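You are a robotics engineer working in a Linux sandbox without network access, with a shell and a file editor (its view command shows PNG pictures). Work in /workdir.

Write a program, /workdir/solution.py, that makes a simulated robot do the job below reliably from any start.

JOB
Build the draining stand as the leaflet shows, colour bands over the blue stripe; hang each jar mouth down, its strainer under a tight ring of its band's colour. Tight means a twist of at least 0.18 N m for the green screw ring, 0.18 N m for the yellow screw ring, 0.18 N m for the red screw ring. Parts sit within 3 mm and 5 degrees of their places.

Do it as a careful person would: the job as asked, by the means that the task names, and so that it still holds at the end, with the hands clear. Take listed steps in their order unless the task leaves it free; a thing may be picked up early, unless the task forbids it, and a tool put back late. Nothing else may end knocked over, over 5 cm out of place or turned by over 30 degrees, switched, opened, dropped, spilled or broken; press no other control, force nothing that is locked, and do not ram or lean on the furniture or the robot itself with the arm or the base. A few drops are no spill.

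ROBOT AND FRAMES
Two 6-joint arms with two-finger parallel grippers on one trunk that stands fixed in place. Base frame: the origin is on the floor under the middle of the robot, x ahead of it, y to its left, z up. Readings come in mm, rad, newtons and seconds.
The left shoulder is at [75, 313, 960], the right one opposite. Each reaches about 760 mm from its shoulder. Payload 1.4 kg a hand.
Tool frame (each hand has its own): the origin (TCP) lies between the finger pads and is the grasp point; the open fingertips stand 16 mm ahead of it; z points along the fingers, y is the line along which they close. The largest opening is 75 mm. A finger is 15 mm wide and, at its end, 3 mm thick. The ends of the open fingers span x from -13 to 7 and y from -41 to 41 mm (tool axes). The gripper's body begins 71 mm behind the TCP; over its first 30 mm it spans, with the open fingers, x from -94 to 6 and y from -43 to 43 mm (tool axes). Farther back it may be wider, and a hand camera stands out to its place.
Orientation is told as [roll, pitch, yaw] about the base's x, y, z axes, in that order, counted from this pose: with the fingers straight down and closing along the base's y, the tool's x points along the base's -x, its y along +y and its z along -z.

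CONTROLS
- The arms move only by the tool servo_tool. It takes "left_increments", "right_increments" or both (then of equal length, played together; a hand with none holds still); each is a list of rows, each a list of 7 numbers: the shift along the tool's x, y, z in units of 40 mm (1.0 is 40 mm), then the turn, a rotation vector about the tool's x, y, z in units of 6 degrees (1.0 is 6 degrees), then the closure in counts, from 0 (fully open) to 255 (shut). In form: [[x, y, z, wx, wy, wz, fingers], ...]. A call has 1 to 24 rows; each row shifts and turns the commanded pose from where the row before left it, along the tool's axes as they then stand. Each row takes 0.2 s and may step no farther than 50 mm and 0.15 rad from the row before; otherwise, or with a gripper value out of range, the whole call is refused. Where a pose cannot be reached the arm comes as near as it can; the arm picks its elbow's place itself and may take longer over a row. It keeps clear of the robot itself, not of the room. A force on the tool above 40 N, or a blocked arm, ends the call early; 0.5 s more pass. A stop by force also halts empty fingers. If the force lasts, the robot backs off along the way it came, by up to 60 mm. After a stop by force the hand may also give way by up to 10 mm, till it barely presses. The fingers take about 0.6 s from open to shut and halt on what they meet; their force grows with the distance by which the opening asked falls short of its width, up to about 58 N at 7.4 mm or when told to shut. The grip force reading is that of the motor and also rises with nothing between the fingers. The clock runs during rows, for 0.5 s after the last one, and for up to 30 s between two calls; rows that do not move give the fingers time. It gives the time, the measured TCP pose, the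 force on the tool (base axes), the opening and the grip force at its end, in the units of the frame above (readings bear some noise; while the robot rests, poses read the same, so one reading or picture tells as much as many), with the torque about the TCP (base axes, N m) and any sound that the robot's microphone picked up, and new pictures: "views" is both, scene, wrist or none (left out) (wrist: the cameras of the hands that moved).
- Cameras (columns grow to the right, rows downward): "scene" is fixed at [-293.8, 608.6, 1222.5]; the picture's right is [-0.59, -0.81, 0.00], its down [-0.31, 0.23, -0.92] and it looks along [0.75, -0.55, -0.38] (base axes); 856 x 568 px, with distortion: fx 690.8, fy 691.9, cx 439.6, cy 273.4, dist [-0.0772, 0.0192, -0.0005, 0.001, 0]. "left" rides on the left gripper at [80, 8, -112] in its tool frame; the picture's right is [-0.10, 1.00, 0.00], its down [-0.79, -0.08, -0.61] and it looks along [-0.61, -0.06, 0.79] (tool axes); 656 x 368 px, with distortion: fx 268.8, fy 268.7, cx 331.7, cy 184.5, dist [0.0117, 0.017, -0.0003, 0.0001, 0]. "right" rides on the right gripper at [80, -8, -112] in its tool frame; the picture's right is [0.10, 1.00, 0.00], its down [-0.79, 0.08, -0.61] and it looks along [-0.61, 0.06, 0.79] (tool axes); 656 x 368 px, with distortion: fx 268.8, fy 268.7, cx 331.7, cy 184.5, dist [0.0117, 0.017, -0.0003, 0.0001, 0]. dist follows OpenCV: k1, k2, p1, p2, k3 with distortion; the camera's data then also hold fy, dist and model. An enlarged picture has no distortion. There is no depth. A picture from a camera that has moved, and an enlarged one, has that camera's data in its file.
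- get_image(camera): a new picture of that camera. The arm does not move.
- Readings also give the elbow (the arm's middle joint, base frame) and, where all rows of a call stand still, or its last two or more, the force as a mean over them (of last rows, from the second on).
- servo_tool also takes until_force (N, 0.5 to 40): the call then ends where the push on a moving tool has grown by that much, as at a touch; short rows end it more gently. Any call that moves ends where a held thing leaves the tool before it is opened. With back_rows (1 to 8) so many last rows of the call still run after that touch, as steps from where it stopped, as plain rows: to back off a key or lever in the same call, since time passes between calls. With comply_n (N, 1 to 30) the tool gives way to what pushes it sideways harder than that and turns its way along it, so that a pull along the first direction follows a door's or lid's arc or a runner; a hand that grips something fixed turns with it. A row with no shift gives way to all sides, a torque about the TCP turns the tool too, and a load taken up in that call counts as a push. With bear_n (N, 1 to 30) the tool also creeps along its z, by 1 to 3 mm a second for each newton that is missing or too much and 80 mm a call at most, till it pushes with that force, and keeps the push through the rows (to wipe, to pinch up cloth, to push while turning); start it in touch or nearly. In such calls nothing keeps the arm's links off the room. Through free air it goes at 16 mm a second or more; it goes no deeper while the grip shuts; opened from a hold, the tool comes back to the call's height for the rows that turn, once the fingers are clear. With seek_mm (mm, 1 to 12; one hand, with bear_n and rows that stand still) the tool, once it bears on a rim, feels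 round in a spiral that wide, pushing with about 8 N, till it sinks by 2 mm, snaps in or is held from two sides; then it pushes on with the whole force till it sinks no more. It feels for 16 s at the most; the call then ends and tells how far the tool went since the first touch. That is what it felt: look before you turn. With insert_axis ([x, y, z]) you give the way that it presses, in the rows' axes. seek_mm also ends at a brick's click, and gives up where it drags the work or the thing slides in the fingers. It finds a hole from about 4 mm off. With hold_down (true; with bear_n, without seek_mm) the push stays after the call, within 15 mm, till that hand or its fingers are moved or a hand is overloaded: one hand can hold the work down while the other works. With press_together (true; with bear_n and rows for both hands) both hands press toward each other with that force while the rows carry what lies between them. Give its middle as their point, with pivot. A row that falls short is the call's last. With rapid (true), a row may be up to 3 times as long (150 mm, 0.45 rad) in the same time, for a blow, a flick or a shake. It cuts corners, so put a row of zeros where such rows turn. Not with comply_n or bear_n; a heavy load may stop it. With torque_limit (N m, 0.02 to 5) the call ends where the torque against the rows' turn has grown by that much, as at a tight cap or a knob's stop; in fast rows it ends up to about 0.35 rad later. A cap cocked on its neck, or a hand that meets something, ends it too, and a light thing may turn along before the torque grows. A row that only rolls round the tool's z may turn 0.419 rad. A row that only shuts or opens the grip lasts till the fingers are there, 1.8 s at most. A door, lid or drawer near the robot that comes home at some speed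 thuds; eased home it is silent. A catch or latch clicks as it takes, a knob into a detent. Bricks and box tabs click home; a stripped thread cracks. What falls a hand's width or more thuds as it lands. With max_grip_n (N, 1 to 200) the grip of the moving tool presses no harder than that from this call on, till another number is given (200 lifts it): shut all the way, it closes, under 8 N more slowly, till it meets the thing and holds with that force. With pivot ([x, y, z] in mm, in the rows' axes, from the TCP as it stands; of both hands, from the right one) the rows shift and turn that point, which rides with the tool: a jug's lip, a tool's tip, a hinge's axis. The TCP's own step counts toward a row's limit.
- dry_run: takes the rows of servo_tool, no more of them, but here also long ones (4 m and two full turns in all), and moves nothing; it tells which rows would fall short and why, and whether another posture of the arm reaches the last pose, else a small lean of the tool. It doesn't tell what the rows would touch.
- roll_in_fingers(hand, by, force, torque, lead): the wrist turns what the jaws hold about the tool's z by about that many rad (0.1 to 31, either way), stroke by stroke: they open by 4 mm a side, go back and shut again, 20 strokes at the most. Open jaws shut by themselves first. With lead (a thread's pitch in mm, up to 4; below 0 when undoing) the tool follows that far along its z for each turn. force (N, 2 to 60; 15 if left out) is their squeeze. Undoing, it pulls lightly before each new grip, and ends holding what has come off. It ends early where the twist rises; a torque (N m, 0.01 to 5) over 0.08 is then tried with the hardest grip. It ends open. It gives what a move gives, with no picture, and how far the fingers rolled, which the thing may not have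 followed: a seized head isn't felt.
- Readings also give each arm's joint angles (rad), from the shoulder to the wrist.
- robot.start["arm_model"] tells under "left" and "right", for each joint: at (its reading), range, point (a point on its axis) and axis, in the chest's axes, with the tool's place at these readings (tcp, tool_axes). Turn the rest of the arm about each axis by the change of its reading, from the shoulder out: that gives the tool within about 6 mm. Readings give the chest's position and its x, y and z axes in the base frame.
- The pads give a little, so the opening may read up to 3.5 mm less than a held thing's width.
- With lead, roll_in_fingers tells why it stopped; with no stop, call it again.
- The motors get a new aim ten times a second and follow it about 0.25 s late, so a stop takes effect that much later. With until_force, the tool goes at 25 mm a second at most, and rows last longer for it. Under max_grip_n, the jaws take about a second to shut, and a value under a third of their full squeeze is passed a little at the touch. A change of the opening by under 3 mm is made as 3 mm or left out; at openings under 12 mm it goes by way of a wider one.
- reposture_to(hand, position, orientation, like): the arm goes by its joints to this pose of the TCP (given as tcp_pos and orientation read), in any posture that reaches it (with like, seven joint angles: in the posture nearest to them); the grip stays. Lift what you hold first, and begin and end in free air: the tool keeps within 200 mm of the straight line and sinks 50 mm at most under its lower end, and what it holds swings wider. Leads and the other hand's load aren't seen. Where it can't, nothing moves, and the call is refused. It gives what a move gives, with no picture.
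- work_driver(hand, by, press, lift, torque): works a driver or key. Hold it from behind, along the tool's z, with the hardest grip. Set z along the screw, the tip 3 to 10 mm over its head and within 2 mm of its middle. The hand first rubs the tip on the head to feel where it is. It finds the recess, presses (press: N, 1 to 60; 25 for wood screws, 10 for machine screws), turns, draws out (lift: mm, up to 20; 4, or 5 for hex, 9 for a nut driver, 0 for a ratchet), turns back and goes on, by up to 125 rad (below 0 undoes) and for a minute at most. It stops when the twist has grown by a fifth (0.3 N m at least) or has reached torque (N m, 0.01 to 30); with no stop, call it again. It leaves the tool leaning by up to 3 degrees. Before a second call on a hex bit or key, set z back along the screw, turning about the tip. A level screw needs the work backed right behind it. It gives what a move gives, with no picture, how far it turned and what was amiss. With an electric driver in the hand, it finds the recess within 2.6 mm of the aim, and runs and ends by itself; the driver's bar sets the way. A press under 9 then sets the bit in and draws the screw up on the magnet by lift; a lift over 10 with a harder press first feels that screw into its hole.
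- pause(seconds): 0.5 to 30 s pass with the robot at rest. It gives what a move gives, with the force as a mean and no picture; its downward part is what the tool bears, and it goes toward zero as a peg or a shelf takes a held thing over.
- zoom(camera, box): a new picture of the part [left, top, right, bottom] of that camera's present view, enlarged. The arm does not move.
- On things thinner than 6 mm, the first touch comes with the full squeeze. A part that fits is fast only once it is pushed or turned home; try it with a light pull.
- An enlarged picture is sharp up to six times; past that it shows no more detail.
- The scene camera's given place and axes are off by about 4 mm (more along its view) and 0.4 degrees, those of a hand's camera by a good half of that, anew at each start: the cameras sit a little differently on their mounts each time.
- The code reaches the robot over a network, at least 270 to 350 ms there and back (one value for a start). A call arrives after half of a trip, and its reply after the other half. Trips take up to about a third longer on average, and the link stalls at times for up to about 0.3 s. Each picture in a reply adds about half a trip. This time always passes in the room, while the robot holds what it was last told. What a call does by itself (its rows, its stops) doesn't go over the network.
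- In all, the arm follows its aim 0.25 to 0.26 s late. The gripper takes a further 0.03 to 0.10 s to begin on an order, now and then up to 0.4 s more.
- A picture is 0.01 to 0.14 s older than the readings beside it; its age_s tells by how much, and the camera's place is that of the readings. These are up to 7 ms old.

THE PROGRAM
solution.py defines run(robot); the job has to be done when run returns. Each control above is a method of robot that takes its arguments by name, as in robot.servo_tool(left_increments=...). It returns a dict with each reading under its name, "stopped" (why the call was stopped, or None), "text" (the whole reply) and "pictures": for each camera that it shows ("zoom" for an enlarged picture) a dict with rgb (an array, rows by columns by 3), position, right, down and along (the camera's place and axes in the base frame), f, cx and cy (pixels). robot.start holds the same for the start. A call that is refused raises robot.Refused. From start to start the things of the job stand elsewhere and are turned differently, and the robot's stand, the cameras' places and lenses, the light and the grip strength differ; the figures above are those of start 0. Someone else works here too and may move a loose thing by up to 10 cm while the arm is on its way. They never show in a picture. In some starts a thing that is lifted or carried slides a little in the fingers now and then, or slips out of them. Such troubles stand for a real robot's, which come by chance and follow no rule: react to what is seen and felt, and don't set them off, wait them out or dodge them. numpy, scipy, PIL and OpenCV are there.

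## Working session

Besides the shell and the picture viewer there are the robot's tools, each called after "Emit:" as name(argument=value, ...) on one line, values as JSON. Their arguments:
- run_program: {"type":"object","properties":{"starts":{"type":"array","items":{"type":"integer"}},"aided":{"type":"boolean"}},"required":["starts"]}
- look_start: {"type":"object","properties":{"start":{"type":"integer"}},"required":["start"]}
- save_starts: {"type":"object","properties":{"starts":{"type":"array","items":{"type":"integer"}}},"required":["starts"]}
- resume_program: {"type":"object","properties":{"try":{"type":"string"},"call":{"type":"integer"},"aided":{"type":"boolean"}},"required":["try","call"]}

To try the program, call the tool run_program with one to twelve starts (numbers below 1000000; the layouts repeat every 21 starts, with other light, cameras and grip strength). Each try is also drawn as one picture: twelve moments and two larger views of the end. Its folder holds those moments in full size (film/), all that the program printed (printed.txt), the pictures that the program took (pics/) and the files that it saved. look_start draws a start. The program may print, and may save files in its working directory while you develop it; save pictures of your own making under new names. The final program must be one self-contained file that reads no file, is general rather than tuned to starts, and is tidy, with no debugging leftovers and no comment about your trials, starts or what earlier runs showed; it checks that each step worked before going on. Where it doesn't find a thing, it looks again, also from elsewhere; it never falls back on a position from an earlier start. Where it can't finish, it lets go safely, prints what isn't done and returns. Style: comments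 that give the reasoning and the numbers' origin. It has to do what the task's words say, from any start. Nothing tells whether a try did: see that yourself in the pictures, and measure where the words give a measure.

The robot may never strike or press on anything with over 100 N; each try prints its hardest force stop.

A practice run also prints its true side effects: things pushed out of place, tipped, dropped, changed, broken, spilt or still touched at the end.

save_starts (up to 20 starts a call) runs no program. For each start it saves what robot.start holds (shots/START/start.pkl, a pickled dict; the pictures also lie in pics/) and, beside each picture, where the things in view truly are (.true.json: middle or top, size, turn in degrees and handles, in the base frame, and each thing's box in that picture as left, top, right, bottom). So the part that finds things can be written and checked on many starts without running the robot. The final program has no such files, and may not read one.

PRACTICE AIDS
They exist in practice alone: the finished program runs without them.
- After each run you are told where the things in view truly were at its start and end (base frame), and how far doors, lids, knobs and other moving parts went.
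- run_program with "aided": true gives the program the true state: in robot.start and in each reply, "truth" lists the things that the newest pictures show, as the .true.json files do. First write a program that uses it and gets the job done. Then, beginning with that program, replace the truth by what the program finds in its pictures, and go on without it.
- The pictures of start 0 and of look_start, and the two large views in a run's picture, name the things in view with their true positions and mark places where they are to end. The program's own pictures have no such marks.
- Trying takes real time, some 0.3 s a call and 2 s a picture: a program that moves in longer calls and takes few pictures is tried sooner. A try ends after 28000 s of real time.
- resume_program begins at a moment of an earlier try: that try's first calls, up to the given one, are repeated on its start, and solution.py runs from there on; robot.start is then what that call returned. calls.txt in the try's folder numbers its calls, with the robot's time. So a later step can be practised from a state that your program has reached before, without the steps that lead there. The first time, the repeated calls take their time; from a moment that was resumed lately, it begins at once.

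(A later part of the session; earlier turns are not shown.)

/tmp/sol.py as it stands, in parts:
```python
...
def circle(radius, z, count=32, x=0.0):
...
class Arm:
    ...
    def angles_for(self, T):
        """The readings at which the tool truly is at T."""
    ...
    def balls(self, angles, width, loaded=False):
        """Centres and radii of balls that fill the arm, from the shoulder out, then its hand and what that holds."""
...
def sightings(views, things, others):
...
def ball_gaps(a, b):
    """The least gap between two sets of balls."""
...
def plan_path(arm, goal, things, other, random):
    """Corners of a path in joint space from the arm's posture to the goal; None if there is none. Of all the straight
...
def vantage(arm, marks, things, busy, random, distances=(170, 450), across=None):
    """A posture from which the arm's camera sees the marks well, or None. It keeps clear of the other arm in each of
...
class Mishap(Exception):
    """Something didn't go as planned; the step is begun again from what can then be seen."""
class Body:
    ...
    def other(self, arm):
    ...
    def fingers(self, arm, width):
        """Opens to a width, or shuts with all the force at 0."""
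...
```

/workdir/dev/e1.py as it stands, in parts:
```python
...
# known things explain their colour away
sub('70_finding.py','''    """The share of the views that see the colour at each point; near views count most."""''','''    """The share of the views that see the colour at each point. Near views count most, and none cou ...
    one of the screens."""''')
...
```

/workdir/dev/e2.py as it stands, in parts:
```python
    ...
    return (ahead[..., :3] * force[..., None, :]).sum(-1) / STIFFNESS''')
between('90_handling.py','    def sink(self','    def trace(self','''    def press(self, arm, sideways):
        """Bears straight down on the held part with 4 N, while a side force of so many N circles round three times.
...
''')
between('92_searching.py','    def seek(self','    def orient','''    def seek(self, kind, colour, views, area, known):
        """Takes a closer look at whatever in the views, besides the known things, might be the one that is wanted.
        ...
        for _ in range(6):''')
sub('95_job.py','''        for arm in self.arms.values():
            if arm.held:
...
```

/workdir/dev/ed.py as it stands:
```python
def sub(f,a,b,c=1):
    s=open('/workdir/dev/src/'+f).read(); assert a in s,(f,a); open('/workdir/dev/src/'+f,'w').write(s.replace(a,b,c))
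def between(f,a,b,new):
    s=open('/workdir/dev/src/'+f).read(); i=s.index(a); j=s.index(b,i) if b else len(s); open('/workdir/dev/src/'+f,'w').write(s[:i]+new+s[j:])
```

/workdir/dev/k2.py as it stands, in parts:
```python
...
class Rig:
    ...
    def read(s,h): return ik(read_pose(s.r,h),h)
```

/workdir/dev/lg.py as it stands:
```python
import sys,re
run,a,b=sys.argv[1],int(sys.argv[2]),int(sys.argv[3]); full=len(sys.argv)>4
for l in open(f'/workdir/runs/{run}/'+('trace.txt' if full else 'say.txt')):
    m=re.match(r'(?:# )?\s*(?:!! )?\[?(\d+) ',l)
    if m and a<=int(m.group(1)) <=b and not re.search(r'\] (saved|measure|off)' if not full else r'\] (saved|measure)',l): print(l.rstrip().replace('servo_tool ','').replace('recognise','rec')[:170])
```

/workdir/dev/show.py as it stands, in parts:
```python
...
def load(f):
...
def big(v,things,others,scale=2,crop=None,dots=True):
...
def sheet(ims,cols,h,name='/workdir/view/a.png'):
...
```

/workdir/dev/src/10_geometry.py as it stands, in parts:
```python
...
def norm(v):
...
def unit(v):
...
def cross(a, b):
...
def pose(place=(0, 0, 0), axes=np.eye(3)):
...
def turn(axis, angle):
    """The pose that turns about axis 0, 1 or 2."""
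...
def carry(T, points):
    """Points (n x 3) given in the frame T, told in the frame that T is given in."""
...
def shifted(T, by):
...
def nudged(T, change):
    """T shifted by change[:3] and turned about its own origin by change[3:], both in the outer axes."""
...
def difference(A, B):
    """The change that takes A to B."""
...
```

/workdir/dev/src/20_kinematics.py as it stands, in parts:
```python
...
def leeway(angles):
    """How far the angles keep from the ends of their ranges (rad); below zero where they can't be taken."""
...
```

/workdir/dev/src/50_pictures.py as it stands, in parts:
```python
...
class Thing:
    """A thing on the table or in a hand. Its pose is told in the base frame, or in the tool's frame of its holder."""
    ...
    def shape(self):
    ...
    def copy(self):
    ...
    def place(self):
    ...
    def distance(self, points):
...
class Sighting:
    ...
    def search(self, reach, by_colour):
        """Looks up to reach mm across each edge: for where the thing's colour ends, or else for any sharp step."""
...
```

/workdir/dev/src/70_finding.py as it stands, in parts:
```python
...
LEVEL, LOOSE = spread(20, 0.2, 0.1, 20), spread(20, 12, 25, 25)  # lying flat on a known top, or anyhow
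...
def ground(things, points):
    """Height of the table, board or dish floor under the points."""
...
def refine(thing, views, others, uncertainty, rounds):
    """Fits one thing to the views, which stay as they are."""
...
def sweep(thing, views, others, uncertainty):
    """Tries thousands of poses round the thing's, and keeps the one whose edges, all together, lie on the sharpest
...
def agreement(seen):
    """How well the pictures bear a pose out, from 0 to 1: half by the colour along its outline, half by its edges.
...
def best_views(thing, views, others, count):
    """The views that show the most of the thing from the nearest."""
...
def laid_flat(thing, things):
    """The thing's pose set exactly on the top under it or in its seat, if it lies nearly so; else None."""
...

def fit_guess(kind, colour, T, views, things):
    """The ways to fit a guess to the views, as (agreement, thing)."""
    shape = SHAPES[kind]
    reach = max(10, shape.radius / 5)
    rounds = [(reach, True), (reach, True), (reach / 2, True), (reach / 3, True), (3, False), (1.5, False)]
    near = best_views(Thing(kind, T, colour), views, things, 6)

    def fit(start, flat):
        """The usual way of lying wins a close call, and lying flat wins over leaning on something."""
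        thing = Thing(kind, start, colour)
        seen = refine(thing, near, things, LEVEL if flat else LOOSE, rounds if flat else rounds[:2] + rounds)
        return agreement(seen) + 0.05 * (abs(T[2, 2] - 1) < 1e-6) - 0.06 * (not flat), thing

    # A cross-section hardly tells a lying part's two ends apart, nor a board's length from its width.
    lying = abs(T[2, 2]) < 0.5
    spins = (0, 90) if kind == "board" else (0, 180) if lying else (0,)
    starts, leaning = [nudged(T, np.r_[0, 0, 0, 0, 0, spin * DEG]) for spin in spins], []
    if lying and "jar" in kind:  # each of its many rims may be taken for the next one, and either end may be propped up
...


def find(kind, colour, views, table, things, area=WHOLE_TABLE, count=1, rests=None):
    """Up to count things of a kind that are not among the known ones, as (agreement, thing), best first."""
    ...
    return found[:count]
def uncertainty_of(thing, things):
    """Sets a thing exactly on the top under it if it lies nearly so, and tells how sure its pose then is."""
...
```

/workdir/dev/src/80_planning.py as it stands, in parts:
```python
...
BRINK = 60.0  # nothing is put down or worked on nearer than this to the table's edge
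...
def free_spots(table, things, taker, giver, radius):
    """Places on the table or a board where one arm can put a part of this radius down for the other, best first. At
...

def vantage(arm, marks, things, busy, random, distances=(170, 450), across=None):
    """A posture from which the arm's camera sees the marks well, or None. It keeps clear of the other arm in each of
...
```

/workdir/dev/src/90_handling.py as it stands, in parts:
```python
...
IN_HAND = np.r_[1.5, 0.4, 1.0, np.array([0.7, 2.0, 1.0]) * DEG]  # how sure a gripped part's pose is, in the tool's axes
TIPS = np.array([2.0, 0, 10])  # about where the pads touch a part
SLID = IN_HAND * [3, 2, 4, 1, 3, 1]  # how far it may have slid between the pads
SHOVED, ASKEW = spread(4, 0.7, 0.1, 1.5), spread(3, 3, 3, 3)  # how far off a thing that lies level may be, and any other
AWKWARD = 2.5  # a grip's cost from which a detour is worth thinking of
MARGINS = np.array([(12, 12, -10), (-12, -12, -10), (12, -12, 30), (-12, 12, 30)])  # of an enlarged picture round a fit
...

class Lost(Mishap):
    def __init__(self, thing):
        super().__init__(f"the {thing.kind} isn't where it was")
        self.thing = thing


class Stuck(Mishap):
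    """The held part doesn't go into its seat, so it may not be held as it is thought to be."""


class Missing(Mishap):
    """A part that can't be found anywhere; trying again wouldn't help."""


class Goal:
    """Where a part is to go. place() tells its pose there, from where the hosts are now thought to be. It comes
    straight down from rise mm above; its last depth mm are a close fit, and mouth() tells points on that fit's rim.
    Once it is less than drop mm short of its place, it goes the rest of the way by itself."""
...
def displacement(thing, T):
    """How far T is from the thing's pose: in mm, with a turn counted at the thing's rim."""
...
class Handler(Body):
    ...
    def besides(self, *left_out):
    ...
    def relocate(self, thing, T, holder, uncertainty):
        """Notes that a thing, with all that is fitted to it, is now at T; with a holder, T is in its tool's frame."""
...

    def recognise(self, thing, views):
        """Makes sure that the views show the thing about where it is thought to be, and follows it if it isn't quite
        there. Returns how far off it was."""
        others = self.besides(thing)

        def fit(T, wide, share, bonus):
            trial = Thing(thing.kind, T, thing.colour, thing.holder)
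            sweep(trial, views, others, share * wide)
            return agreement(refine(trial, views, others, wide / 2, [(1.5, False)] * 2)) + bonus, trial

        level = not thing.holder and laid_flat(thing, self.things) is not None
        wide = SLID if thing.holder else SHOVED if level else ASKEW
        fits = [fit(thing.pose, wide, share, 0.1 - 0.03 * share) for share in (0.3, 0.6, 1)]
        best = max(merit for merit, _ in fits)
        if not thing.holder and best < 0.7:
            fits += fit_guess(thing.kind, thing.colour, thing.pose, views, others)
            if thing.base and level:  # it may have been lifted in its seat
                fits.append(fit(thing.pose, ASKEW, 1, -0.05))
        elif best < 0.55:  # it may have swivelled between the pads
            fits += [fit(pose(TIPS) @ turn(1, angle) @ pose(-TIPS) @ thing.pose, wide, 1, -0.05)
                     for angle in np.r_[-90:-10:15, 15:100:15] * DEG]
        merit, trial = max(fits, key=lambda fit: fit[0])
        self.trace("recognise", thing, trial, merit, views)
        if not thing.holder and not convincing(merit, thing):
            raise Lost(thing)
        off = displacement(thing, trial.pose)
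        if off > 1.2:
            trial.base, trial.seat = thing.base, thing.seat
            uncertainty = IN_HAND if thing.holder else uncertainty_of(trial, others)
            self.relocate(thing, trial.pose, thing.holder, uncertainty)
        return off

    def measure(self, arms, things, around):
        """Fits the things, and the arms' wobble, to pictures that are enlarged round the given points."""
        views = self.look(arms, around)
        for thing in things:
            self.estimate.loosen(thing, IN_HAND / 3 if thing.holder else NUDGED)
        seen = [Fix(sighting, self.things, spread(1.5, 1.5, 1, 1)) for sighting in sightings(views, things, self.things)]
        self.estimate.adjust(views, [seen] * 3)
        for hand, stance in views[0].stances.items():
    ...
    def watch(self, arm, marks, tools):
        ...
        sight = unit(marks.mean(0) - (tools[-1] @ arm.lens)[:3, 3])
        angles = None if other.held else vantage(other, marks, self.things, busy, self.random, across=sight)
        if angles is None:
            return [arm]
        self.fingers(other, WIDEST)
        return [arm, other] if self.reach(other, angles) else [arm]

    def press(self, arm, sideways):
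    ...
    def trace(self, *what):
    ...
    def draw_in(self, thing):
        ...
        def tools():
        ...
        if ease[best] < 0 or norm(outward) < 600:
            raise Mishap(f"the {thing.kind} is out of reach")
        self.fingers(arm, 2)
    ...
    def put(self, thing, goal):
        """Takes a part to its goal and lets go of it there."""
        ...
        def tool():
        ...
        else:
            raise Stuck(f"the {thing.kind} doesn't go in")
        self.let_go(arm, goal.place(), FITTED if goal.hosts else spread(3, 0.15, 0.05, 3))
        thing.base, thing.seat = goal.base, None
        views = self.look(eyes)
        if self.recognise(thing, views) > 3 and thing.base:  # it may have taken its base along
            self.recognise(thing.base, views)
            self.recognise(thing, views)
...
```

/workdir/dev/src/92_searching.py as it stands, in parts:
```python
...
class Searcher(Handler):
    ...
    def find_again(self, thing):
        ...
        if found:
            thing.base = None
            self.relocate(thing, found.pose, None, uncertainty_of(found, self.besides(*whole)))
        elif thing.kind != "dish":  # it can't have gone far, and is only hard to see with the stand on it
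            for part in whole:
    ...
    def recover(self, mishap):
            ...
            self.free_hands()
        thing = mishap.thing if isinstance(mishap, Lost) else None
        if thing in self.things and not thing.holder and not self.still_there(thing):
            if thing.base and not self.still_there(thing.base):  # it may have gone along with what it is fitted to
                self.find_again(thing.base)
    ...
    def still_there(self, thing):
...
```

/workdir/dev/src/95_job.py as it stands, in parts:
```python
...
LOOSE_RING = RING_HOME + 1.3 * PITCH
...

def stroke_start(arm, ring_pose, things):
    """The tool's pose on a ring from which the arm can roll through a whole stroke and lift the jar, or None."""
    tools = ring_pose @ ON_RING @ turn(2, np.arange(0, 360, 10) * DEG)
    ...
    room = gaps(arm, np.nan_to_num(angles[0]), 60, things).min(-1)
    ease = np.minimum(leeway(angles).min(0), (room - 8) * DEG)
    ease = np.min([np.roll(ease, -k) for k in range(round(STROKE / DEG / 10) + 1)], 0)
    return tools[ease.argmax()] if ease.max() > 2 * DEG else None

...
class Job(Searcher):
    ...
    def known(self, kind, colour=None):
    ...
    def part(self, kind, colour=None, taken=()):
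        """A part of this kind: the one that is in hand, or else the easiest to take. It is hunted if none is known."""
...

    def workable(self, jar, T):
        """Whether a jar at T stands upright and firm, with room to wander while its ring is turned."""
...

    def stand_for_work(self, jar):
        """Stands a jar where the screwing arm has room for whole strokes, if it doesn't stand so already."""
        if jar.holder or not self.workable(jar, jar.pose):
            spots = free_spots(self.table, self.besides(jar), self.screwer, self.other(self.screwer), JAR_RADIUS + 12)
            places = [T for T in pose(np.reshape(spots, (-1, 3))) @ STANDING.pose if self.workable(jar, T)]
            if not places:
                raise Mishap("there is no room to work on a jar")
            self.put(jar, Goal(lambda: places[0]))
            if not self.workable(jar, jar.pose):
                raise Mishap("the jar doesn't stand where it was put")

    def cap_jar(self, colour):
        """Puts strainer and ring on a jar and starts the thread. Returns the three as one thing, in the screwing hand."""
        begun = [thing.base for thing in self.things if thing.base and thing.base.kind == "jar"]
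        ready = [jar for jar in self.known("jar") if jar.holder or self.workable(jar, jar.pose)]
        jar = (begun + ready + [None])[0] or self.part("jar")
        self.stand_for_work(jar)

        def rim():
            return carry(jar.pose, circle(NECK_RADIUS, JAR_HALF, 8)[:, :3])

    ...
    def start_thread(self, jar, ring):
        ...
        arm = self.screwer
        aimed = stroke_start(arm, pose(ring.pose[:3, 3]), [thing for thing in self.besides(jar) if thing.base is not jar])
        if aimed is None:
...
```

View /workdir/view/a.png

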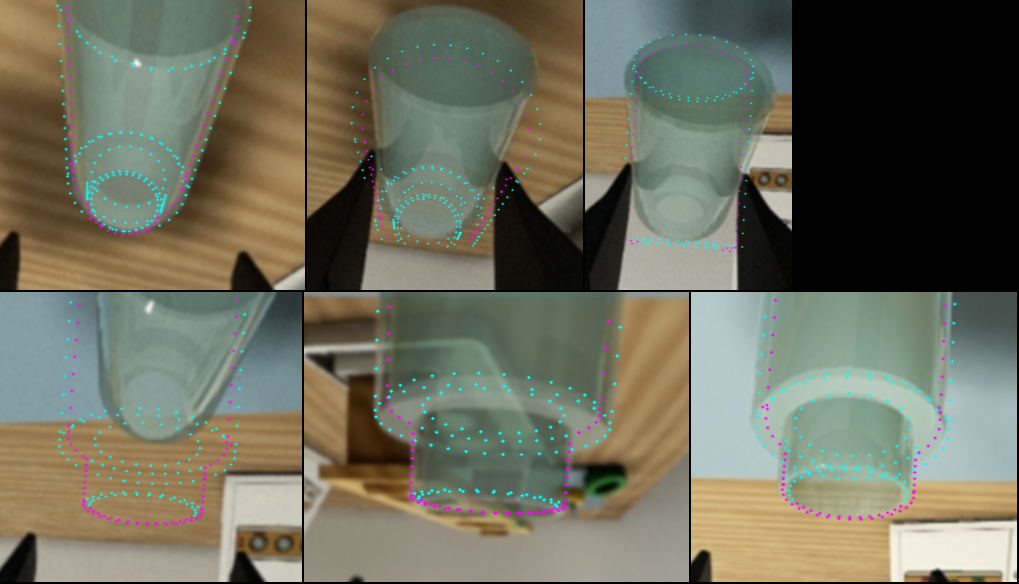

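```bash
cd /workdir/dev; python - <<'E'
import re,glob,collections,numpy as np
D=collections.defaultdict(list)
for f in glob.glob('/workdir/runs/02[67]_start*/say.txt'):
    if re.search('027_start(8|34)/|026_start(4|12)/',f): continue
    for l in open(f):
        m=re.search(r'\[(\d+) .*recognise (capped jar|\w+) (held|\[.*?\]) merit ([\d.]+)',l)
        if m: D[m.group(2),m.group(3)=='held'].append((float(m.group(4)),f.split('/')[-2][1:].replace('_start','/')+':'+m.group(1)))
for k,v in sorted(D.items()):
    v.sort(); a=np.array([x[0] for x in v])
    print(k,len(v),'p5 %.2f p25 %.2f p50 %.2f'%tuple(np.percentile(a,[5,25,50])),' '.join('%.2f@%s'%x for x in v[:14] if x[0]<.47))
E
python lg.py 027_start12 858 868 f | cut -c1-140
cat > t_s.py <<'E'
from t_j import *
import time
for f in sys.argv[1:]:
    views,things,est,table=load('/workdir/runs/%s.pkl'%f); th=things[0]; others=[t for t in est.things if t is not th]
    t0=time.time(); o=[]
    r=12; rounds=[(r,True),(r,True),(r/2,True),(r/3,True),(3,False),(1.5,False)]
    for a in range(-90,91,15):
        x=Thing(th.kind,pose(TIPS)@turn(1,a*DEG)@pose(-TIPS)@th.pose,th.colour,th.holder)
        m=agreement(refine(x,views,others,np.r_[12,1,12,np.array([1,15,2])*DEG],rounds[:2]+rounds)); o.append((m,a,x))
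    o.sort(key=lambda a:-a[0])
    print(f,'%.1fs'%(time.time()-t0),[(round(float(m),2),a,(difference(th.pose,x.pose)*SS).round().tolist()) for m,a,x in o[:3]])
E
python t_s.py 027_start41/r0742jar 027_start34/r0445jar 026_start3/r07{3,4}*jar 2>&1 | tail -5; ls ../runs/026_start3/r07*jar.pkl
```

```text
('bar', False) 125 p5 0.58 p25 0.74 p50 0.80 
('bar', True) 41 p5 0.71 p25 0.78 p50 0.89 
('capped jar', False) 133 p5 0.47 p25 0.52 p50 0.56 0.38@27/28:808 0.43@26/6:1024 0.43@26/6:1032 0.43@27/28:823 0.43@27/28:878 0.46@27/28:823
('capped jar', True) 197 p5 0.57 p25 0.65 p50 0.68 
('dish', False) 44 p5 0.74 p25 0.84 p50 0.89 
('jar', False) 257 p5 0.44 p25 0.56 p50 0.62 0.17@27/4:643 0.18@27/4:653 0.20@26/0:55 0.20@26/0:66 0.21@27/41:799 0.28@27/41:790 0.32@27/41:768 0.40@26/0:35 0.41@26/14:582 0.42@27/38:720 0.43@26/14:755 0.43@26/3:723 0.43@27/12:867 0.44@27/40:456
('jar', True) 118 p5 0.53 p25 0.68 p50 0.74 0.27@27/41:742 0.30@27/41:749 0.34@26/0:108 0.35@26/0:134 0.38@26/0:102
('leg', False) 126 p5 0.64 p25 0.72 p50 0.80 
('leg', True) 86 p5 0.69 p25 0.79 p50 0.89 
('ring', False) 257 p5 0.76 p25 0.91 p50 0.95 0.14@27/38:883 0.16@27/38:873
('ring', True) 129 p5 0.65 p25 0.75 p50 0.83 
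('strainer', False) 196 p5 0.56 p25 0.74 p50 0.83 0.13@27/41:229 0.13@27/41:239 0.17@26/10:532 0.22@26/6:768 0.31@26/6:778 0.41@27/40:933
('strainer', True) 123 p5 0.68 p25 0.76 p50 0.83 
858 1378s l rows 9 sum [ 20.5   0.7 -61.8  -0.    0.   -0. ] grip 255 -> p [327.4, 337.4, 819.1] w 44.5 f [-0.3, 1.2, -1.7] t [0.02, -0.02, 
# [860 1380s] rec ring held merit 0.85 [ 0.6 -0.1  0.7  0.   4.6 -0. ]
861 1384s r rows 13 sum [-130.  -302.5 -241.6   25.6  -20.5   22.7] grip 0 -> p [443.5, -171.3, 975.0] w 75.0 f [2.6, 0.2, -1.2] t [0.02, -0
862 1387s r rows 13 sum [ 108.5 -382.3 -123.4   36.7   -0.3   41.1] grip 0 -> p [167.4, -447.2, 971.9] w 75.0 f [1.1, 0.7, 0.0] t [-0.02, 0.
863 1392s l rows 18 sum [-122.4  -73.8 -140.6   -3.9  -33.    70.9] grip 255 -> p [455.7, 290.6, 965.2] w 44.5 f [2.2, -0.2, 0.2] t [-0.05, 
864 1396s l rows 18 sum [-231.9  -56.1   -5.4   -9.7    3.8   81. ] grip 255 -> p [484.6, 58.2, 986.1] w 44.5 f [3.0, -1.7, 0.8] t [-0.04, 0
865 1400s l rows 17 sum [-242.5   87.9  -33.1   -8.5    7.8   60. ] grip 255 -> p [374.0, -162.7, 939.5] w 44.5 f [0.3, -0.4, 0.4] t [-0.02,
# [867 1402s] rec ring held merit 0.96 [-0.6  0.   0.6 -0.   0.5 -0. ]
# [867 1402s] rec jar [ 398. -150.  796.] merit 0.43 [-0.8 -1.5  0.   0.   0.   0.1]
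# [867 1402s] rec strainer [ 397. -151.  843.] merit 0.74 [ 0.5  0.1  0.1 -0.  -0.   0. ]
                           ~~~~^^^^^^^^^^^^^^^^^^^^^^^^^^
  File "/workdir/dev/show.py", line 3, in load
    views,things,est,table=pickle.load(open(f,'rb')); return views,things,est,table
                                       ~~~~^^^^^^^^
FileNotFoundError: [Errno 2] No such file or directory: '/workdir/runs/026_start3/r073*jar.pkl'
../runs/026_start3/r0723jar.pkl
../runs/026_start3/r0738jar.pkl
../runs/026_start3/r0745jar.pkl
../runs/026_start3/r0763jar.pkl
../runs/026_start3/r0769jar.pkl
../runs/026_start3/r0778jar.pkl
../runs/026_start3/r0782jar.pkl
```

```bash
cd /workdir/dev; python t_s.py 027_start41/r0742jar 027_start34/r0445jar 026_start3/r0738jar 026_start0/r0102jar 2>&1 | tail -5; python - <<'E'
from t_j import *
views,things,est,table=load('/workdir/runs/027_start12/r0867jar.pkl'); jar=things[0]
L,R=est.arms['left'],est.arms['right']; rnd=np.random.default_rng(0)
marks=carry(jar.pose,circle(NECK_RADIUS,JAR_HALF,8)[:,:3]); tools=[L.tool(),shifted(L.tool(),-RISE*UP)]
busy=[L.balls(L.angles_for(T),L.width) for T in tools]
sight=unit(marks.mean(0)-(tools[-1]@L.lens)[:3,3])
for d in ((170,450),(170,450),(170,450),(300,700),(300,700)):
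    a=vantage(R,marks,est.things,busy,rnd,d,sight)
    print(d,None if a is None else ((a/DEG).round(),norm((R.tool(a)@R.lens)[:3,3]-marks.mean(0)).round() if 0 else '',[plan_path(R,a,est.things+u,L,rnd) is not None for u in ([UNKNOWN],[],[])]))
print(R.angles/DEG, L.angles/DEG, ball_gaps(R.balls(R.angles,75),L.balls(L.angles,44)))
E
grep -c . /dev/null; python - <<'E'
import re,glob
n=b=0
for f in sorted(glob.glob('/workdir/runs/02[67]_start*/say.txt')):
    L=open(f).read().split('\n'); o=[]
    for i,l in enumerate(L):
        if ' off ' in l and 'measure' in L[i-1]:
            m=L[i-1]; kinds=set(re.findall(r'[lr]:(\w+)',m)); hands=set(re.findall(r'([lr]):\w+',m))
            if len(kinds)>1:
                n+=1
                if len(hands)<2: b+=1; o.append(l.split()[0][1:]+':'+re.findall(r'[lr]:(\w+)',m)[0])
    if o: print(f.split('/')[-2],o[:8])
print(n,b)
E
```

```text
027_start41/r0742jar 0.3s [(0.38, -75, [16.0, -0.0, -6.0, -0.0, -74.0, -1.0]), (0.37, -60, [14.0, 0.0, -3.0, 0.0, -61.0, 0.0]), (0.31, -90, [18.0, 0.0, -4.0, -0.0, -85.0, -0.0])]
027_start34/r0445jar 0.3s [(0.42, 0, [-0.0, -0.0, -2.0, -0.0, 1.0, -1.0]), (0.35, 15, [5.0, 0.0, 0.0, -0.0, 12.0, -0.0]), (0.35, -15, [-4.0, -0.0, -3.0, -0.0, -6.0, -0.0])]
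026_start3/r0738jar 0.2s [(0.55, -30, [0.0, 0.0, -16.0, 0.0, -29.0, 0.0]), (0.5, -45, [1.0, -0.0, -21.0, 0.0, -40.0, 0.0]), (0.42, -90, [7.0, -0.0, -38.0, 0.0, -90.0, 0.0])]
026_start0/r0102jar 0.3s [(0.38, -15, [-4.0, 0.0, 7.0, 0.0, -5.0, 0.0]), (0.35, 15, [8.0, 0.0, 7.0, 0.0, 15.0, 0.0]), (0.34, 90, [53.0, -0.0, -21.0, 0.0, 86.0, -0.0])]
(170, 450) None
(170, 450) None
(170, 450) None
(300, 700) None
(300, 700) (array([-38.,  23., 116.,  78., -63., 109.]), '', [True, True, True])
[-54.17 -24.42 124.81  64.72   0.06   0.86] [-69.76  56.81  44.89  65.36 -37.01 102.38] 153.09405253764066
0
026_start12 ['814:ring', '817:ring']
027_start12 ['869:ring', '877:ring', '893:ring', '896:ring', '910:ring', '916:ring', '932:ring', '936:ring']
693 14
```

```bash
cd /workdir/dev; python lg.py 027_start41 726 743 f | cut -c1-150; python - <<'E'
from t_j import *
ims=[]
for f in ('r0742jar','r0749jar'):
    views,things,est,table=load('/workdir/runs/027_start41/%s.pkl'%f); th=things[0]; others=[t for t in est.things if t is not th]
    if f=='r0742jar': T0=th.pose; print(T0.round(2))
    r=12; rounds=[(r,True),(r,True),(r/2,True),(r/3,True),(3,False),(1.5,False)]; o=[]
    for a in range(-90,91,15):
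      for dx,dz in ((0,0),(15,0),(-15,0),(0,15),(0,-15),(0,30)):
        x=Thing(th.kind,pose(TIPS+[dx,0,dz])@turn(1,a*DEG)@pose(-TIPS)@T0,th.colour,th.holder)
        m=agreement(refine(x,views,others,np.r_[12,2,12,np.array([4,15,4])*DEG],rounds[:2]+rounds)); o.append((m,a,x))
    o.sort(key=lambda a:-a[0])
    print([(round(float(m),2),a,(difference(T0,x.pose)*SS).round().tolist()) for m,a,x in o[:4]])
    ims+=[big(views[0],[o[0][2]],others,1)]
sheet(ims,2,350)
E
```

```text
# [726 1195s] rec jar [ 634. -366.  763.] merit 0.50 [-0.8  0.3 -0.5 -0.   0.   0.5]
729 1200s r rows 3 sum [11.8 -0.2 20.1 -0.5  0.1 -0.3] grip 0 -> p [624.1, -368.9, 809.1] w 74.8 f [0.3, 0.1, 0.1] t [-0.03, 0.02, -0.01]
730 1201s r rows 5 sum [21.2 -1.7 36.2 -0.2 -0.   0.2] grip 0 -> p [621.7, -368.9, 768.4] w 74.8 f [-0.5, 0.4, 0.4] t [-0.04, 0.04, -0.01]
731 1203s r rows 2 sum [-1.4 -0.6 -0.3  0.  -0.1  0. ] grip 0 -> p [621.5, -369.1, 766.5] w 74.8 f [-2.9, 0.7, 0.6] t [-0.02, 0.0, -0.02]
732 1204s r rows 2 sum [-0.9 -0.1 -0.2  0.1 -0.  -0. ] grip 0 -> p [622.7, -368.7, 767.4] w 74.8 f [-1.4, 0.6, 0.5] t [-0.02, -0.05, 0.01]
733 1205s r rows 2 sum [ 2.4 -0.7  4.5  0.1 -0.1  0.1] grip 0 -> p [622.6, -368.9, 762.4] w 74.8 f [-0.1, 1.1, 0.9] t [-0.02, 0.05, -0.03]
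734 1206s r rows 2 sum [-0.6 -0.3 -0.5  0.  -0.1 -0. ] grip 0 -> p [624.6, -369.2, 763.0] w 74.8 f [-1.2, 0.3, 0.6] t [-0.01, 0.0, 0.01]
735 1208s r rows 2 sum [ 0.   0.4 -2.   0.1 -0.1 -0. ] grip 0 -> p [624.0, -369.3, 762.1] w 74.8 f [1.4, -0.1, 0.1] t [0.01, -0.01, 0.04]
736 1209s r rows 2 sum [-0.5 -0.  -1.1  0.1 -0.1 -0. ] grip 0 -> p [622.2, -369.0, 760.2] w 74.8 f [1.5, -0.6, -0.2] t [0.04, 0.01, 0.02]
737 1210s r rows 2 sum [-1.1 -0.6  0.5  0.  -0.1 -0. ] grip 0 -> p [622.3, -369.2, 760.5] w 74.8 f [-0.3, 0.0, 0.2] t [0.01, -0.02, 0.02]
738 1211s r rows 2 sum [-0.5 -0.3  0.3  0.  -0.1 -0. ] grip 0 -> p [623.0, -368.8, 761.1] w 74.8 f [-1.1, 0.5, -0.1] t [-0.03, 0.05, 0.0]
739 1213s r rows 1 sum [0. 0. 0. 0. 0. 0.] grip 255 -> p [622.8, -368.6, 761.3] w 54.2 f [1.7, -0.18, 0.12] t [0.01, 0.01, 0.02]
740 1216s r rows 9 sum [-31.6   2.3 -56.8  -0.    0.    0. ] grip 255 -> p [620.5, -368.3, 821.4] w 53.8 f [1.2, 0.0, -0.5] t [-0.01, 0.0, 0.02]
# [742 1218s] rec jar held merit 0.27 [ 10.6  -0.3   0.1   0.3 -71.    0.4]
# [742 1218s] XX pick Mishap('the jar has slid in the fingers')
# [742 1218s] >> recover the jar has slid in the fingers
[[ 0.   -0.5  -0.87 -4.85]
 [ 1.    0.    0.   -0.96]
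 [-0.   -0.87  0.5   6.26]
 [ 0.    0.    0.    1.  ]]
[(0.45, 0, [11.0, 1.0, 17.0, 0.0, -6.0, 1.0]), (0.44, -15, [12.0, 1.0, 16.0, 0.0, -6.0, 0.0]), (0.42, -15, [10.0, 0.0, 19.0, 1.0, -6.0, 1.0]), (0.42, -60, [15.0, 0.0, -5.0, -0.0, -62.0, 1.0])]
[(0.47, -15, [14.0, 0.0, 6.0, -0.0, -10.0, -0.0]), (0.47, -15, [14.0, 0.0, 6.0, 0.0, -10.0, 0.0]), (0.46, -15, [13.0, 0.0, 11.0, -0.0, -6.0, -0.0]), (0.46, 0, [13.0, 0.0, 10.0, -0.0, -6.0, -0.0])]
```

View /workdir/view/a.png

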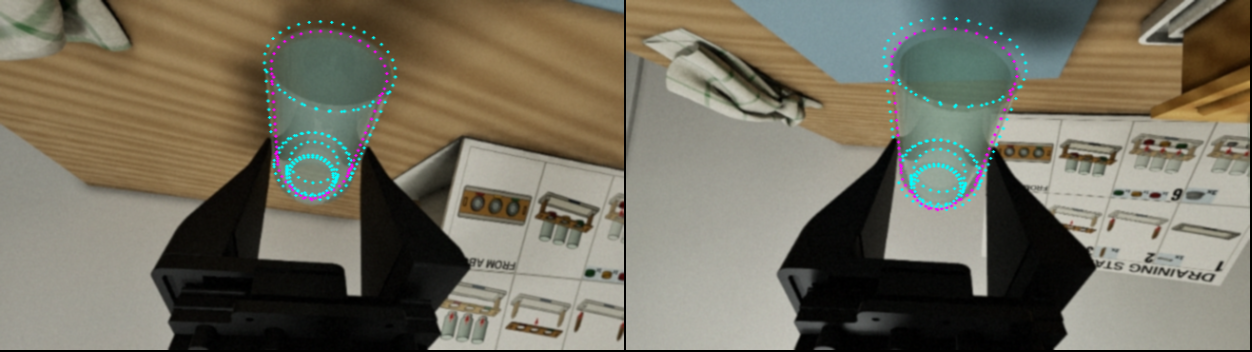

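```bash
cd /workdir/dev; python - <<'E'
from ed import *
between('70_finding.py','def fit_guess','def find(','''def colour_rounds(shape):
    reach = max(10, shape.radius / 5)
    return [(reach, True)] * 2 + [(reach / 2, True), (reach / 3, True), (3, False), (1.5, False)]


def sunk(thing, things):
    """How deep a small part would lie inside a board or the dish, beyond the 3 mm that its place may be off by."""
    corners = carry(thing.place(), thing.shape.corners)
    depths = [-other.distance(corners).min() - 3 for other in things if other.kind in ("board", "dish")]
    return max(depths + [0]) if thing.shape.round else 0


def ways_to_lie(kind, T, things):
    """Level poses and leaning ones that a part may truly have if its cross-section suggests T."""
    def propped(start, uphill, lift):
        return nudged(start, np.r_[lift * UP, cross(uphill, UP) * 24 * DEG])

    # A cross-section hardly tells a lying part's two ends apart, nor a board's length from its width.
    lying = abs(T[2, 2]) < 0.5
    spins = (0, 90) if kind == "board" else (0, 180) if lying else (0,)
    level, leaning = [nudged(T, np.r_[0, 0, 0, 0, 0, spin * DEG]) for spin in spins], []
    rim = circle(SHAPES[kind].radius, 0, 16)[:, :3]
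    steps = ground(things, T[:3, 3] + rim) - ground(things, T[:3, 3])
    if lying and "jar" in kind:  # each of its many rims may be taken for the next one, and either end may be propped up
        leaning = [propped(start, end * start[:3, 2], 16) for start in level for end in (-1, 1)]
        level = [start @ pose(slide * UP) for start in level for slide in (0, -14, 14)]
    elif kind in ("ring", "strainer") and np.ptp(steps):  # at a board's edge it may lie on it, beside it or across it
        leaning = [propped(start, unit(steps @ rim), steps.max() - 3) for start in level]
        level = [shifted(start, step * UP) for start in level for step in np.unique(steps)]
    return level, leaning


def fit_guess(kind, colour, T, views, things):
    """The ways to fit a guess to the views, as (agreement, thing)."""
    near, rounds = best_views(Thing(kind, T, colour), views, things, 6), colour_rounds(SHAPES[kind])

    def fit(start, flat):
        """The usual way of lying wins a close call, and lying flat wins over leaning on something."""
        thing = Thing(kind, start, colour)
        seen = refine(thing, near, things, LEVEL if flat else LOOSE, rounds if flat else rounds[:2] + rounds)
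        return agreement(seen) + 0.05 * (T[2, 2] > 0.999) - 0.06 * (not flat) - 0.08 * sunk(thing, things), thing

    level, leaning = ways_to_lie(kind, T, things)
    fits = [fit(start, True) for start in level]
    leaning += [thing.pose for merit, thing in fits if thing.shape.round and merit > 0.12]
    return fits + [fit(start, False) for start in leaning]


''')
between('90_handling.py','    def recognise(','    def measure(','''    def recognise(self, thing, views):
        """Makes sure that the views show the thing about where it is thought to be, and follows it if it isn't quite
        there. Returns how far off it was."""
        others = self.besides(thing)

        def fit(T, wide, share, bonus, by_colour=False):
            trial = Thing(thing.kind, T, thing.colour, thing.holder)
            if by_colour:
                refine(trial, views, others, 3 * wide, colour_rounds(thing.shape))
            sweep(trial, views, others, share * wide)
            return agreement(refine(trial, views, others, wide / 2, [(1.5, False)] * 2)) + bonus, trial

        level = not thing.holder and laid_flat(thing, self.things) is not None
        wide = SLID if thing.holder else SHOVED if level else ASKEW
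        fits = [fit(thing.pose, wide, share, 0.1 - 0.03 * share) for share in (0.3, 0.6, 1)]
        best = max(merit for merit, _ in fits)
        if not thing.holder and best < 0.7:
            fits += fit_guess(thing.kind, thing.colour, thing.pose, views, others)
            if thing.base and level:  # it may have been lifted in its seat
                fits.append(fit(thing.pose, ASKEW, 1, -0.05))
            elif thing.kind == "jar" and level and abs(thing.pose[2, 2]) > 0.9:  # its faint neck may be at the other end
                fits += fit_guess(thing.kind, thing.colour, thing.pose @ turn(0, np.pi), views, others)
        elif best < 0.55:
            fits += [fit(slip @ thing.pose, wide, share, -0.05, by_colour)
                     for slip in SLIPS for share, by_colour in ((1, False), (0.3, True))]
        merit, trial = max(fits, key=lambda fit: fit[0])
        self.trace("recognise", thing, trial, merit, views)
        trial.base, trial.seat = thing.base, thing.seat
        off = displacement(thing, trial.pose)
        if not thing.holder:
            # One view tells little about distance and lean, so it takes two to believe in a large change or a lean.
            surprise = off > 12 or level and laid_flat(trial, others) is None
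            if merit < STILL_THERE - 0.03 * ("jar" in thing.kind) or surprise and len(sightings(views, [trial], others)) < 2:
                raise Lost(thing)
        if off > 1.2:
            self.relocate(thing, trial.pose, thing.holder, IN_HAND if thing.holder else uncertainty_of(trial, others))
        return off

''')
sub('90_handling.py','''SHOVED, ASKEW =''','''SLIPS = ([pose(TIPS) @ turn(1, angle * DEG) @ pose(-TIPS) for angle in np.r_[-90:-10:15, 15:100:15]]  # and farther still:
         + [pose((x, 0, z)) for x in (-12, 0, 12) for z in (0, 10, 20)])  # swivelled about the pads, or slid out
STILL_THERE = 0.39  # the agreement that a thing gets at the least where it is expected; a faint jar gets a little less
SHOVED, ASKEW =''')
between('90_handling.py','class Lost(','class Missing(','''class Lost(Mishap):
    """A thing may not be where it is thought to be."""

    def __init__(self, thing, text=None):
        super().__init__(text or f"the {thing.kind} isn't where it was")
        self.thing = thing


class Stuck(Lost):
    """The held part doesn't go into a thing, so either of them may not be as it is thought to be."""


class Misjudged(Lost):
    """What is believed of a thing makes no sense, so it is to be found afresh."""


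''')
sub('90_handling.py','''raise Stuck(f"the {thing.kind} doesn't go in")''','''raise Stuck(goal.hosts[0], f"the {thing.kind} doesn't go in")''')
sub('90_handling.py','''raise Mishap(f"the {thing.kind} is out of reach")''','''raise Misjudged(thing, f"the {thing.kind} is out of reach")''')
sub('90_handling.py','''        thing.base, thing.seat = goal.base, None
''','''        thing.base, thing.seat = goal.base, None
        if short > goal.drop + 3:
            raise Misjudged(thing, f"the {thing.kind} has touched down too soon")
''')
sub('90_handling.py','''        angles = None if other.held else vantage(other, marks, self.things, busy, self.random, across=sight)
        if angles is None:
            return [arm]
        self.fingers(other, WIDEST)
        return [arm, other] if self.reach(other, angles) else [arm]
''','''        for distances in [] if other.held else [(170, 450)] + [(300, 700)] * 4:
            angles = vantage(other, marks, self.things, busy, self.random, distances, sight)
            if angles is not None:
                self.fingers(other, WIDEST)
                if self.reach(other, angles):
                    return [arm, other]
        return [arm]
''')
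sub('80_planning.py','distances=(170, 450), across=None','distances, across')
sub('92_searching.py','''        thing = mishap.thing if isinstance(mishap, Lost) else None
        if thing in self.things and not thing.holder and not self.still_there(thing):
''','''        thing = mishap.thing if isinstance(mishap, Lost) else None
        if thing in self.things and not thing.holder and (isinstance(mishap, Misjudged) or not self.still_there(thing)):
''')
sub('95_job.py','''def stroke_start(arm, ring_pose, things):
    """The tool's pose on a ring from which the arm can roll through a whole stroke and lift the jar, or None."""''','''def stroke_start(arm, ring_pose, things, spare):
    """The tool's pose on a ring from which the arm can roll through a whole stroke and lift the jar, with so many
    degrees to spare in its joints and mm round its hand, or None."""''')
sub('95_job.py','''    ease = np.minimum(leeway(angles).min(0), (room - 8) * DEG)''','''    ease = np.minimum(leeway(angles).min(0) / DEG, room - 8)''')
sub('95_job.py','''ease.max() > 2 * DEG else None''','''ease.max() > spare else None''')
between('95_job.py','    def workable(','    def stand_for_work','''    def fitted(self, jar):
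        return [thing for thing in self.things if thing.base is jar]

    def workable(self, jar, T, spare):
        """Whether a jar at T stands upright and firm, with room to wander while its ring is turned. The more is asked
        to spare the earlier the step, so that a millimetre's change doesn't overturn a choice later on."""
        others = self.besides(jar, *self.fitted(jar))
        level = np.ptp(ground(others, T[:3, 3] + circle(JAR_RADIUS + 4 + spare, 0, 16)[:, :3])) == 0
        return (T[2, 2] > 0.99 and level and self.table.distance(T[:3, 3]) < 14 - spare - BRINK
                and stroke_start(self.screwer, T @ pose(LOOSE_RING * UP), others, spare) is not None)

''')
between('95_job.py','    def stand_for_work','        def rim():','''    def stand_for_work(self, jar):
        """Stands a jar where the screwing arm has room for whole strokes, if it doesn't stand so already."""
        if jar.holder or not self.workable(jar, jar.pose, 0 if self.fitted(jar) else 3):
            spots = free_spots(self.table, self.besides(jar), self.screwer, self.other(self.screwer), JAR_RADIUS + 12)
            places = [T for T in pose(np.reshape(spots, (-1, 3))) @ STANDING.pose if self.workable(jar, T, 5)]
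            if not places:
                raise Mishap("there is no room to work on a jar")
            self.put(jar, Goal(lambda: places[0]))
            if not self.workable(jar, jar.pose, 0):
                raise Mishap("the jar doesn't stand where it was put")

    def cap_jar(self, colour):
        """Puts strainer and ring on a jar and starts the thread. Returns the three as one thing, in the screwing hand."""
        taken = [ring.base for ring in self.known("ring") if ring.colour != colour]
        jars = sorted((jar for jar in self.known("jar") if jar not in taken), key=lambda jar: -len(self.fitted(jar)))
        ready = [jar for jar in jars if self.fitted(jar) or jar.holder or self.workable(jar, jar.pose, 3)]
        jar = ready[0] if ready else self.part("jar", taken=taken)
        self.stand_for_work(jar)

''')
sub('95_job.py','''aimed = stroke_start(arm, pose(ring.pose[:3, 3]), [thing for thing in self.besides(jar) if thing.base is not jar])''','''aimed = stroke_start(arm, pose(ring.pose[:3, 3]), self.besides(jar, *self.fitted(jar)), -3)''')
E
grep -n "def leeway" -A8 src/20_kinematics.py; grep -n "LIMITS\|MARGIN" src/20_kinematics.py | head; grep -n "vantage(" src/*.py; grep -n "convincing" src/*.py
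```

```text
41:def leeway(angles):
42-    """How far the angles keep from the ends of their ranges (rad); below zero where they can't be taken."""
43-    return np.nan_to_num(np.minimum(angles - LOWEST, HIGHEST - angles).min(-1), nan=-9.0)
44-
45-
46-def levers(angles):
47-    """The lever (m) that the hand's weight has about each joint."""
48-    upper, fore, wrist, tool = links(angles)
49-    hand = carry(tool, np.array([[-40.0, 0, -120]]))[..., 0, :]
src/80_planning.py:245:def vantage(arm, marks, things, busy, random, distances, across):
src/90_handling.py:185:            angles = vantage(other, marks, self.things, busy, self.random, distances, sight)
src/92_searching.py:20:            angles = vantage(arm, marks, self.things, busy, self.random, distances, sight)
src/70_finding.py:243:def convincing(merit, thing):
src/70_finding.py:276:            if merit > SURE if thing.shape.round else convincing(merit, thing):
src/92_searching.py:39:                if fits and convincing(*fits[0]):
```

```bash
cd /workdir/dev; sed -n 5,16p src/20_kinematics.py; python - <<'E'
from ed import *
sub('90_handling.py','''            self.relocate(thing, trial.pose, thing.holder, IN_HAND if thing.holder else uncertainty_of(trial, others))
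''','''            uncertainty = IN_HAND if thing.holder else uncertainty_of(trial, others)
            self.relocate(thing, trial.pose, thing.holder, uncertainty)
''')
sub('92_searching.py','''            thing.base = None
            self.relocate(thing, found.pose, None, uncertainty_of(found, self.besides(*whole)))
''','''            thing.base, uncertainty = None, uncertainty_of(found, self.besides(*whole))
            self.relocate(thing, found.pose, None, uncertainty)
''')
E
cat > t_r.py <<'E'
from t_j import *
import time
class H(lib.Handler):
    def __init__(s,est): s.estimate=est; s.arms=est.arms
    def trace(s,what,*a): s.a=a
def redo(f):
    views,things,est,table=load(f); th=things[0]; h=H(est); T=th.pose.copy()
    try: r='%.0f'%h.recognise(th,views)
    except Lost: r='LOST'
    return r,h.a[2],difference(T,h.a[1].pose)*SS,len(views),th
if __name__=='__main__':
  n=0; t0=time.time()
  for pat in sys.argv[1:]:
    for f in sorted(glob.glob('/workdir/runs/'+pat+'.pkl')):
        r,m,d,k,th=redo(f); n+=1
        if r=='LOST' or float(r)>7: print(f[14:],'held' if th.holder else '',k,r,'%.2f'%m,d.round(),flush=True)
  print(n,'%.0fs'%(time.time()-t0))
E
(timeout 560 python t_r.py '027_start34/r0[4-7]*jar' '027_start34/r12*str' '027_start4*/r*jar' '027_start4*/r*str' > o1.txt & timeout 560 python t_r.py '027_start12/r*jar' '027_start3[02689]/r*jar' '027_start28/r*[rpg]' > o2.txt; wait); cat o1.txt o2.txt
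```

```text
# ----------------------------------------------------------------------------------------------------------------

HANDS = ("left", "right")
FOOT = {"left": np.array([60.0, 300.0, 960.0]), "right": np.array([60.0, -300.0, 960.0])}
SHOULDER, UPPER_ARM, FOREARM, WRIST, TOOL = (20, 0, 0), 264.0, (-60, 0, 245), 74.0, (44, 0, 166.3)
# The ranges, less a margin. The elbow stays 20 degrees short of stretched, where it would lose its hold on the reach.
LOWEST = np.array([-120, -85, 34, -85, -82, -115]) * DEG
HIGHEST = np.array([120, 115, 170, 85, 82, 115]) * DEG


def links(angles):
    """The frames of upper arm, forearm, wrist and tool, from the arm's foot."""
027_start34/r0421jar.pkl  1 LOST 0.43 [ -9.  -1.  -0.   0.   0. 177.]
027_start34/r0466jar.pkl  1 LOST 0.28 [  -0.    2.   -0. -180.    2.   -0.]
027_start34/r0478jar.pkl  2 183 0.52 [  0.   1.   0. 180.   0.   0.]
027_start34/r0503jar.pkl  2 183 0.59 [   0.   -0.    0. -180.   -1.   -0.]
027_start34/r0654jar.pkl  2 183 0.47 [  0.  11.  -0. 180.  -9.   0.]
027_start34/r1247str.pkl  2 LOST 0.32 [-1.  1. -0. -1.  0.  0.]
027_start34/r1271str.pkl  2 LOST 0.36 [-2.  1.  6.  1.  1.  1.]
027_start34/r1282str.pkl  2 LOST 0.34 [ 1. -1. -1. -0.  0.  0.]
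027_start4/r0643jar.pkl  1 LOST 0.17 [ 5.  1.  0. -0. -0.  0.]
027_start4/r0653jar.pkl  2 LOST 0.18 [-1. -2. -0.  0. -0.  0.]
027_start40/r0923jar.pkl  2 9 0.62 [-5.  8. -0.  0.  0.  0.]
027_start41/r0201jar.pkl held 1 9 0.78 [ 0. -0.  9. -0.  0. -0.]
027_start41/r0222jar.pkl  1 LOST 0.61 [-1. -3.  6.  2.  0.  1.]
027_start41/r0742jar.pkl held 1 18 0.45 [ 8.  1. 16.  0. -9.  1.]
027_start41/r0749jar.pkl held 1 64 0.44 [ 3.  0.  5.  0. 63. -0.]
027_start41/r0768jar.pkl  1 LOST 0.32 [ 0.  7. -0.  0.  0.  0.]
027_start41/r0790jar.pkl  2 LOST 0.27 [ 1. -0. -0. -0.  0.  0.]
027_start41/r0799jar.pkl  2 LOST 0.21 [-0.  3.  0. -0.  0.  0.]
027_start41/r0229str.pkl  1 LOST 0.13 [-11.  -2.   0.  -0.   0.   0.]
027_start41/r0239str.pkl  2 LOST 0.13 [-12.  -2.   0.   0.  -0.   0.]
140 29s
027_start12/r0227jar.pkl  1 LOST 0.56 [-1. -0. -1. -8.  1. -9.]
027_start12/r1024jar.pkl  2 10 0.66 [ -1. -10.   0.   0.  -0.  -0.]
027_start38/r0304jar.pkl  2 13 0.57 [-9.  9. -0. -0. -0.  5.]
027_start38/r0720jar.pkl  1 LOST 0.42 [-2. -2. -3.  3.  0.  1.]
027_start28/r0738jar.pkl  1 LOST 0.61 [-2. -0. -2.  5.  2.  1.]
175 31s
```

```bash
cd /workdir/dev; python - <<'E'
from ed import *
between('90_handling.py','        merit, trial = max(fits, key=lambda fit: fit[0])','        if off > 1.2:','''        merit, trial = max(fits, key=lambda fit: fit[0] - 0.15 * unproven(fit[1]))
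        self.trace("recognise", thing, trial, merit, views)
        if not thing.holder and (merit < STILL_THERE - 0.03 * ("jar" in thing.kind) or unproven(trial)):
            raise Lost(thing)
        off = displacement(thing, trial.pose)
''')
sub('90_handling.py','''        level = not thing.holder and laid_flat(thing, self.things) is not None
        wide =''','''        def unproven(trial):
            """One view tells little about distance and lean, so it takes two to believe in a large change or a lean."""
            trial.base, trial.seat = thing.base, thing.seat
            odd = displacement(thing, trial.pose) > MOVED or level and laid_flat(trial, others) is None
            return odd and not thing.holder and len(sightings(views, [trial], others)) < 2

        level = not thing.holder and laid_flat(thing, self.things) is not None
        wide =''')
sub('90_handling.py','''AWKWARD = 2.5''','''MOVED = 12.0  # a thing that is farther off than this needs a new plan
AWKWARD = 2.5''')
import re
for f in ('90_handling.py','95_job.py'):
    s=open('src/'+f).read(); s=re.sub(r'(self\.recognise\(.*\)) > 12:',r'\1 > MOVED:',s); open('src/'+f,'w').write(s)
E
grep -n "MOVED" src/*.py | wc -l; python t_r.py 027_start{12/r0227jar,38/r0720jar,28/r0738jar,41/r0222jar,40/r0789jar,34/r0421jar}; python - <<'E'
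from t_j import *
for f,c in (('28/s0032str',(408,-399,748)),('34/s0039str',(424,-386,749)),('34/s1294str',(423,-384,751))):
  views,things,est,table=load('/workdir/runs/027_start%s.pkl'%f)
  things=[t for t in things if not(t.kind=='strainer' and norm(t.pose[:3,3]-c)<30)]
  o=[]
  for dx in (0,1.3,2.2,-5.4):
    spot=np.array(c[:2])+[8+dx,dx]+np.array([[-25],[25]])
    r=find('strainer','steel',views[-2:],table,things,spot); o+=[(round(float(m),2),(x.pose[:3,3]-c).round().tolist(),round(np.degrees(np.arccos(x.pose[2,2])))) for m,x in r]
  print(f,o)
E
python - <<'E'
import glob,json
for n in range(21):
    seen={}
    for f in glob.glob(f'/workdir/shots/{n}/pics/*.true.json'):
        d=json.load(open(f)); d=d if isinstance(d,list) else d.get('things',d.get('truth'))
        for t in d:
            if ('strainer' in t['name'] or 'ring' in t['name']) and t.get('tilt'): seen[t['name'][:5],tuple(t['centre'])]=t.get('tilt')
    if seen: print(n,seen)
E
```

```text
6
6 1s
28/s0032str [(0.74, [5.0, 2.0, 1.0], 31), (0.74, [5.0, 2.0, 1.0], 31), (0.74, [5.0, 2.0, 1.0], 31), (0.75, [5.0, 2.0, 1.0], 31)]
34/s0039str [(0.65, [5.0, 2.0, 2.0], 35), (0.65, [5.0, 2.0, 2.0], 36), (0.63, [5.0, 2.0, 2.0], 36), (0.63, [5.0, 2.0, 2.0], 36)]
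34/s1294str [(0.39, [6.0, 5.0, -10.0], 0), (0.41, [2.0, 13.0, -9.0], 180), (0.44, [8.0, -7.0, 0.0], 0), (0.4, [7.0, -6.0, 0.0], 0)]
2 {('mesh ', (570.0, -200.0, 747.0)): 26}
3 {('mesh ', (620.0, -284.0, 747.0)): 25}
4 {('green', (538.0, 307.0, 751.0)): 20}
6 {('mesh ', (655.0, -183.0, 748.0)): 32}
7 {('mesh ', (408.0, -399.0, 748.0)): 29}
11 {('mesh ', (406.0, -442.0, 748.0)): 29}
12 {('mesh ', (302.0, -143.0, 749.0)): 37, ('green', (330.0, 332.0, 751.0)): 21}
13 {('mesh ', (423.0, -386.0, 749.0)): 36}
15 {('mesh ', (383.0, -80.0, 747.0)): 28}
16 {('mesh ', (268.0, -130.0, 749.0)): 42, ('mesh ', (569.0, -154.0, 748.0)): 29}
19 {('mesh ', (313.0, -234.0, 749.0)): 37}
```

```bash
cd /workdir/dev; python - <<'E'
from t_j import *
print([ (t['centre'],t['tilt']) for t in pickle.load(open('/workdir/runs/027_start34/end_truth.pkl','rb')) if 'strainer' in t['name']])
ims=[]
for f in ('s0039str','s1294str'):
  views,things,est,table=load('/workdir/runs/027_start34/%s.pkl'%f)
  th=Thing('strainer',pose((429,-382,751)),'steel')
  ims+=[big(v,[th],[],3,70,False) for v in views[-2:]]
sheet(ims,4,290)
E
```

```text
[([493.0, 9.0, 801.0], 180), ([423.0, -384.0, 751.0], 58)]
```

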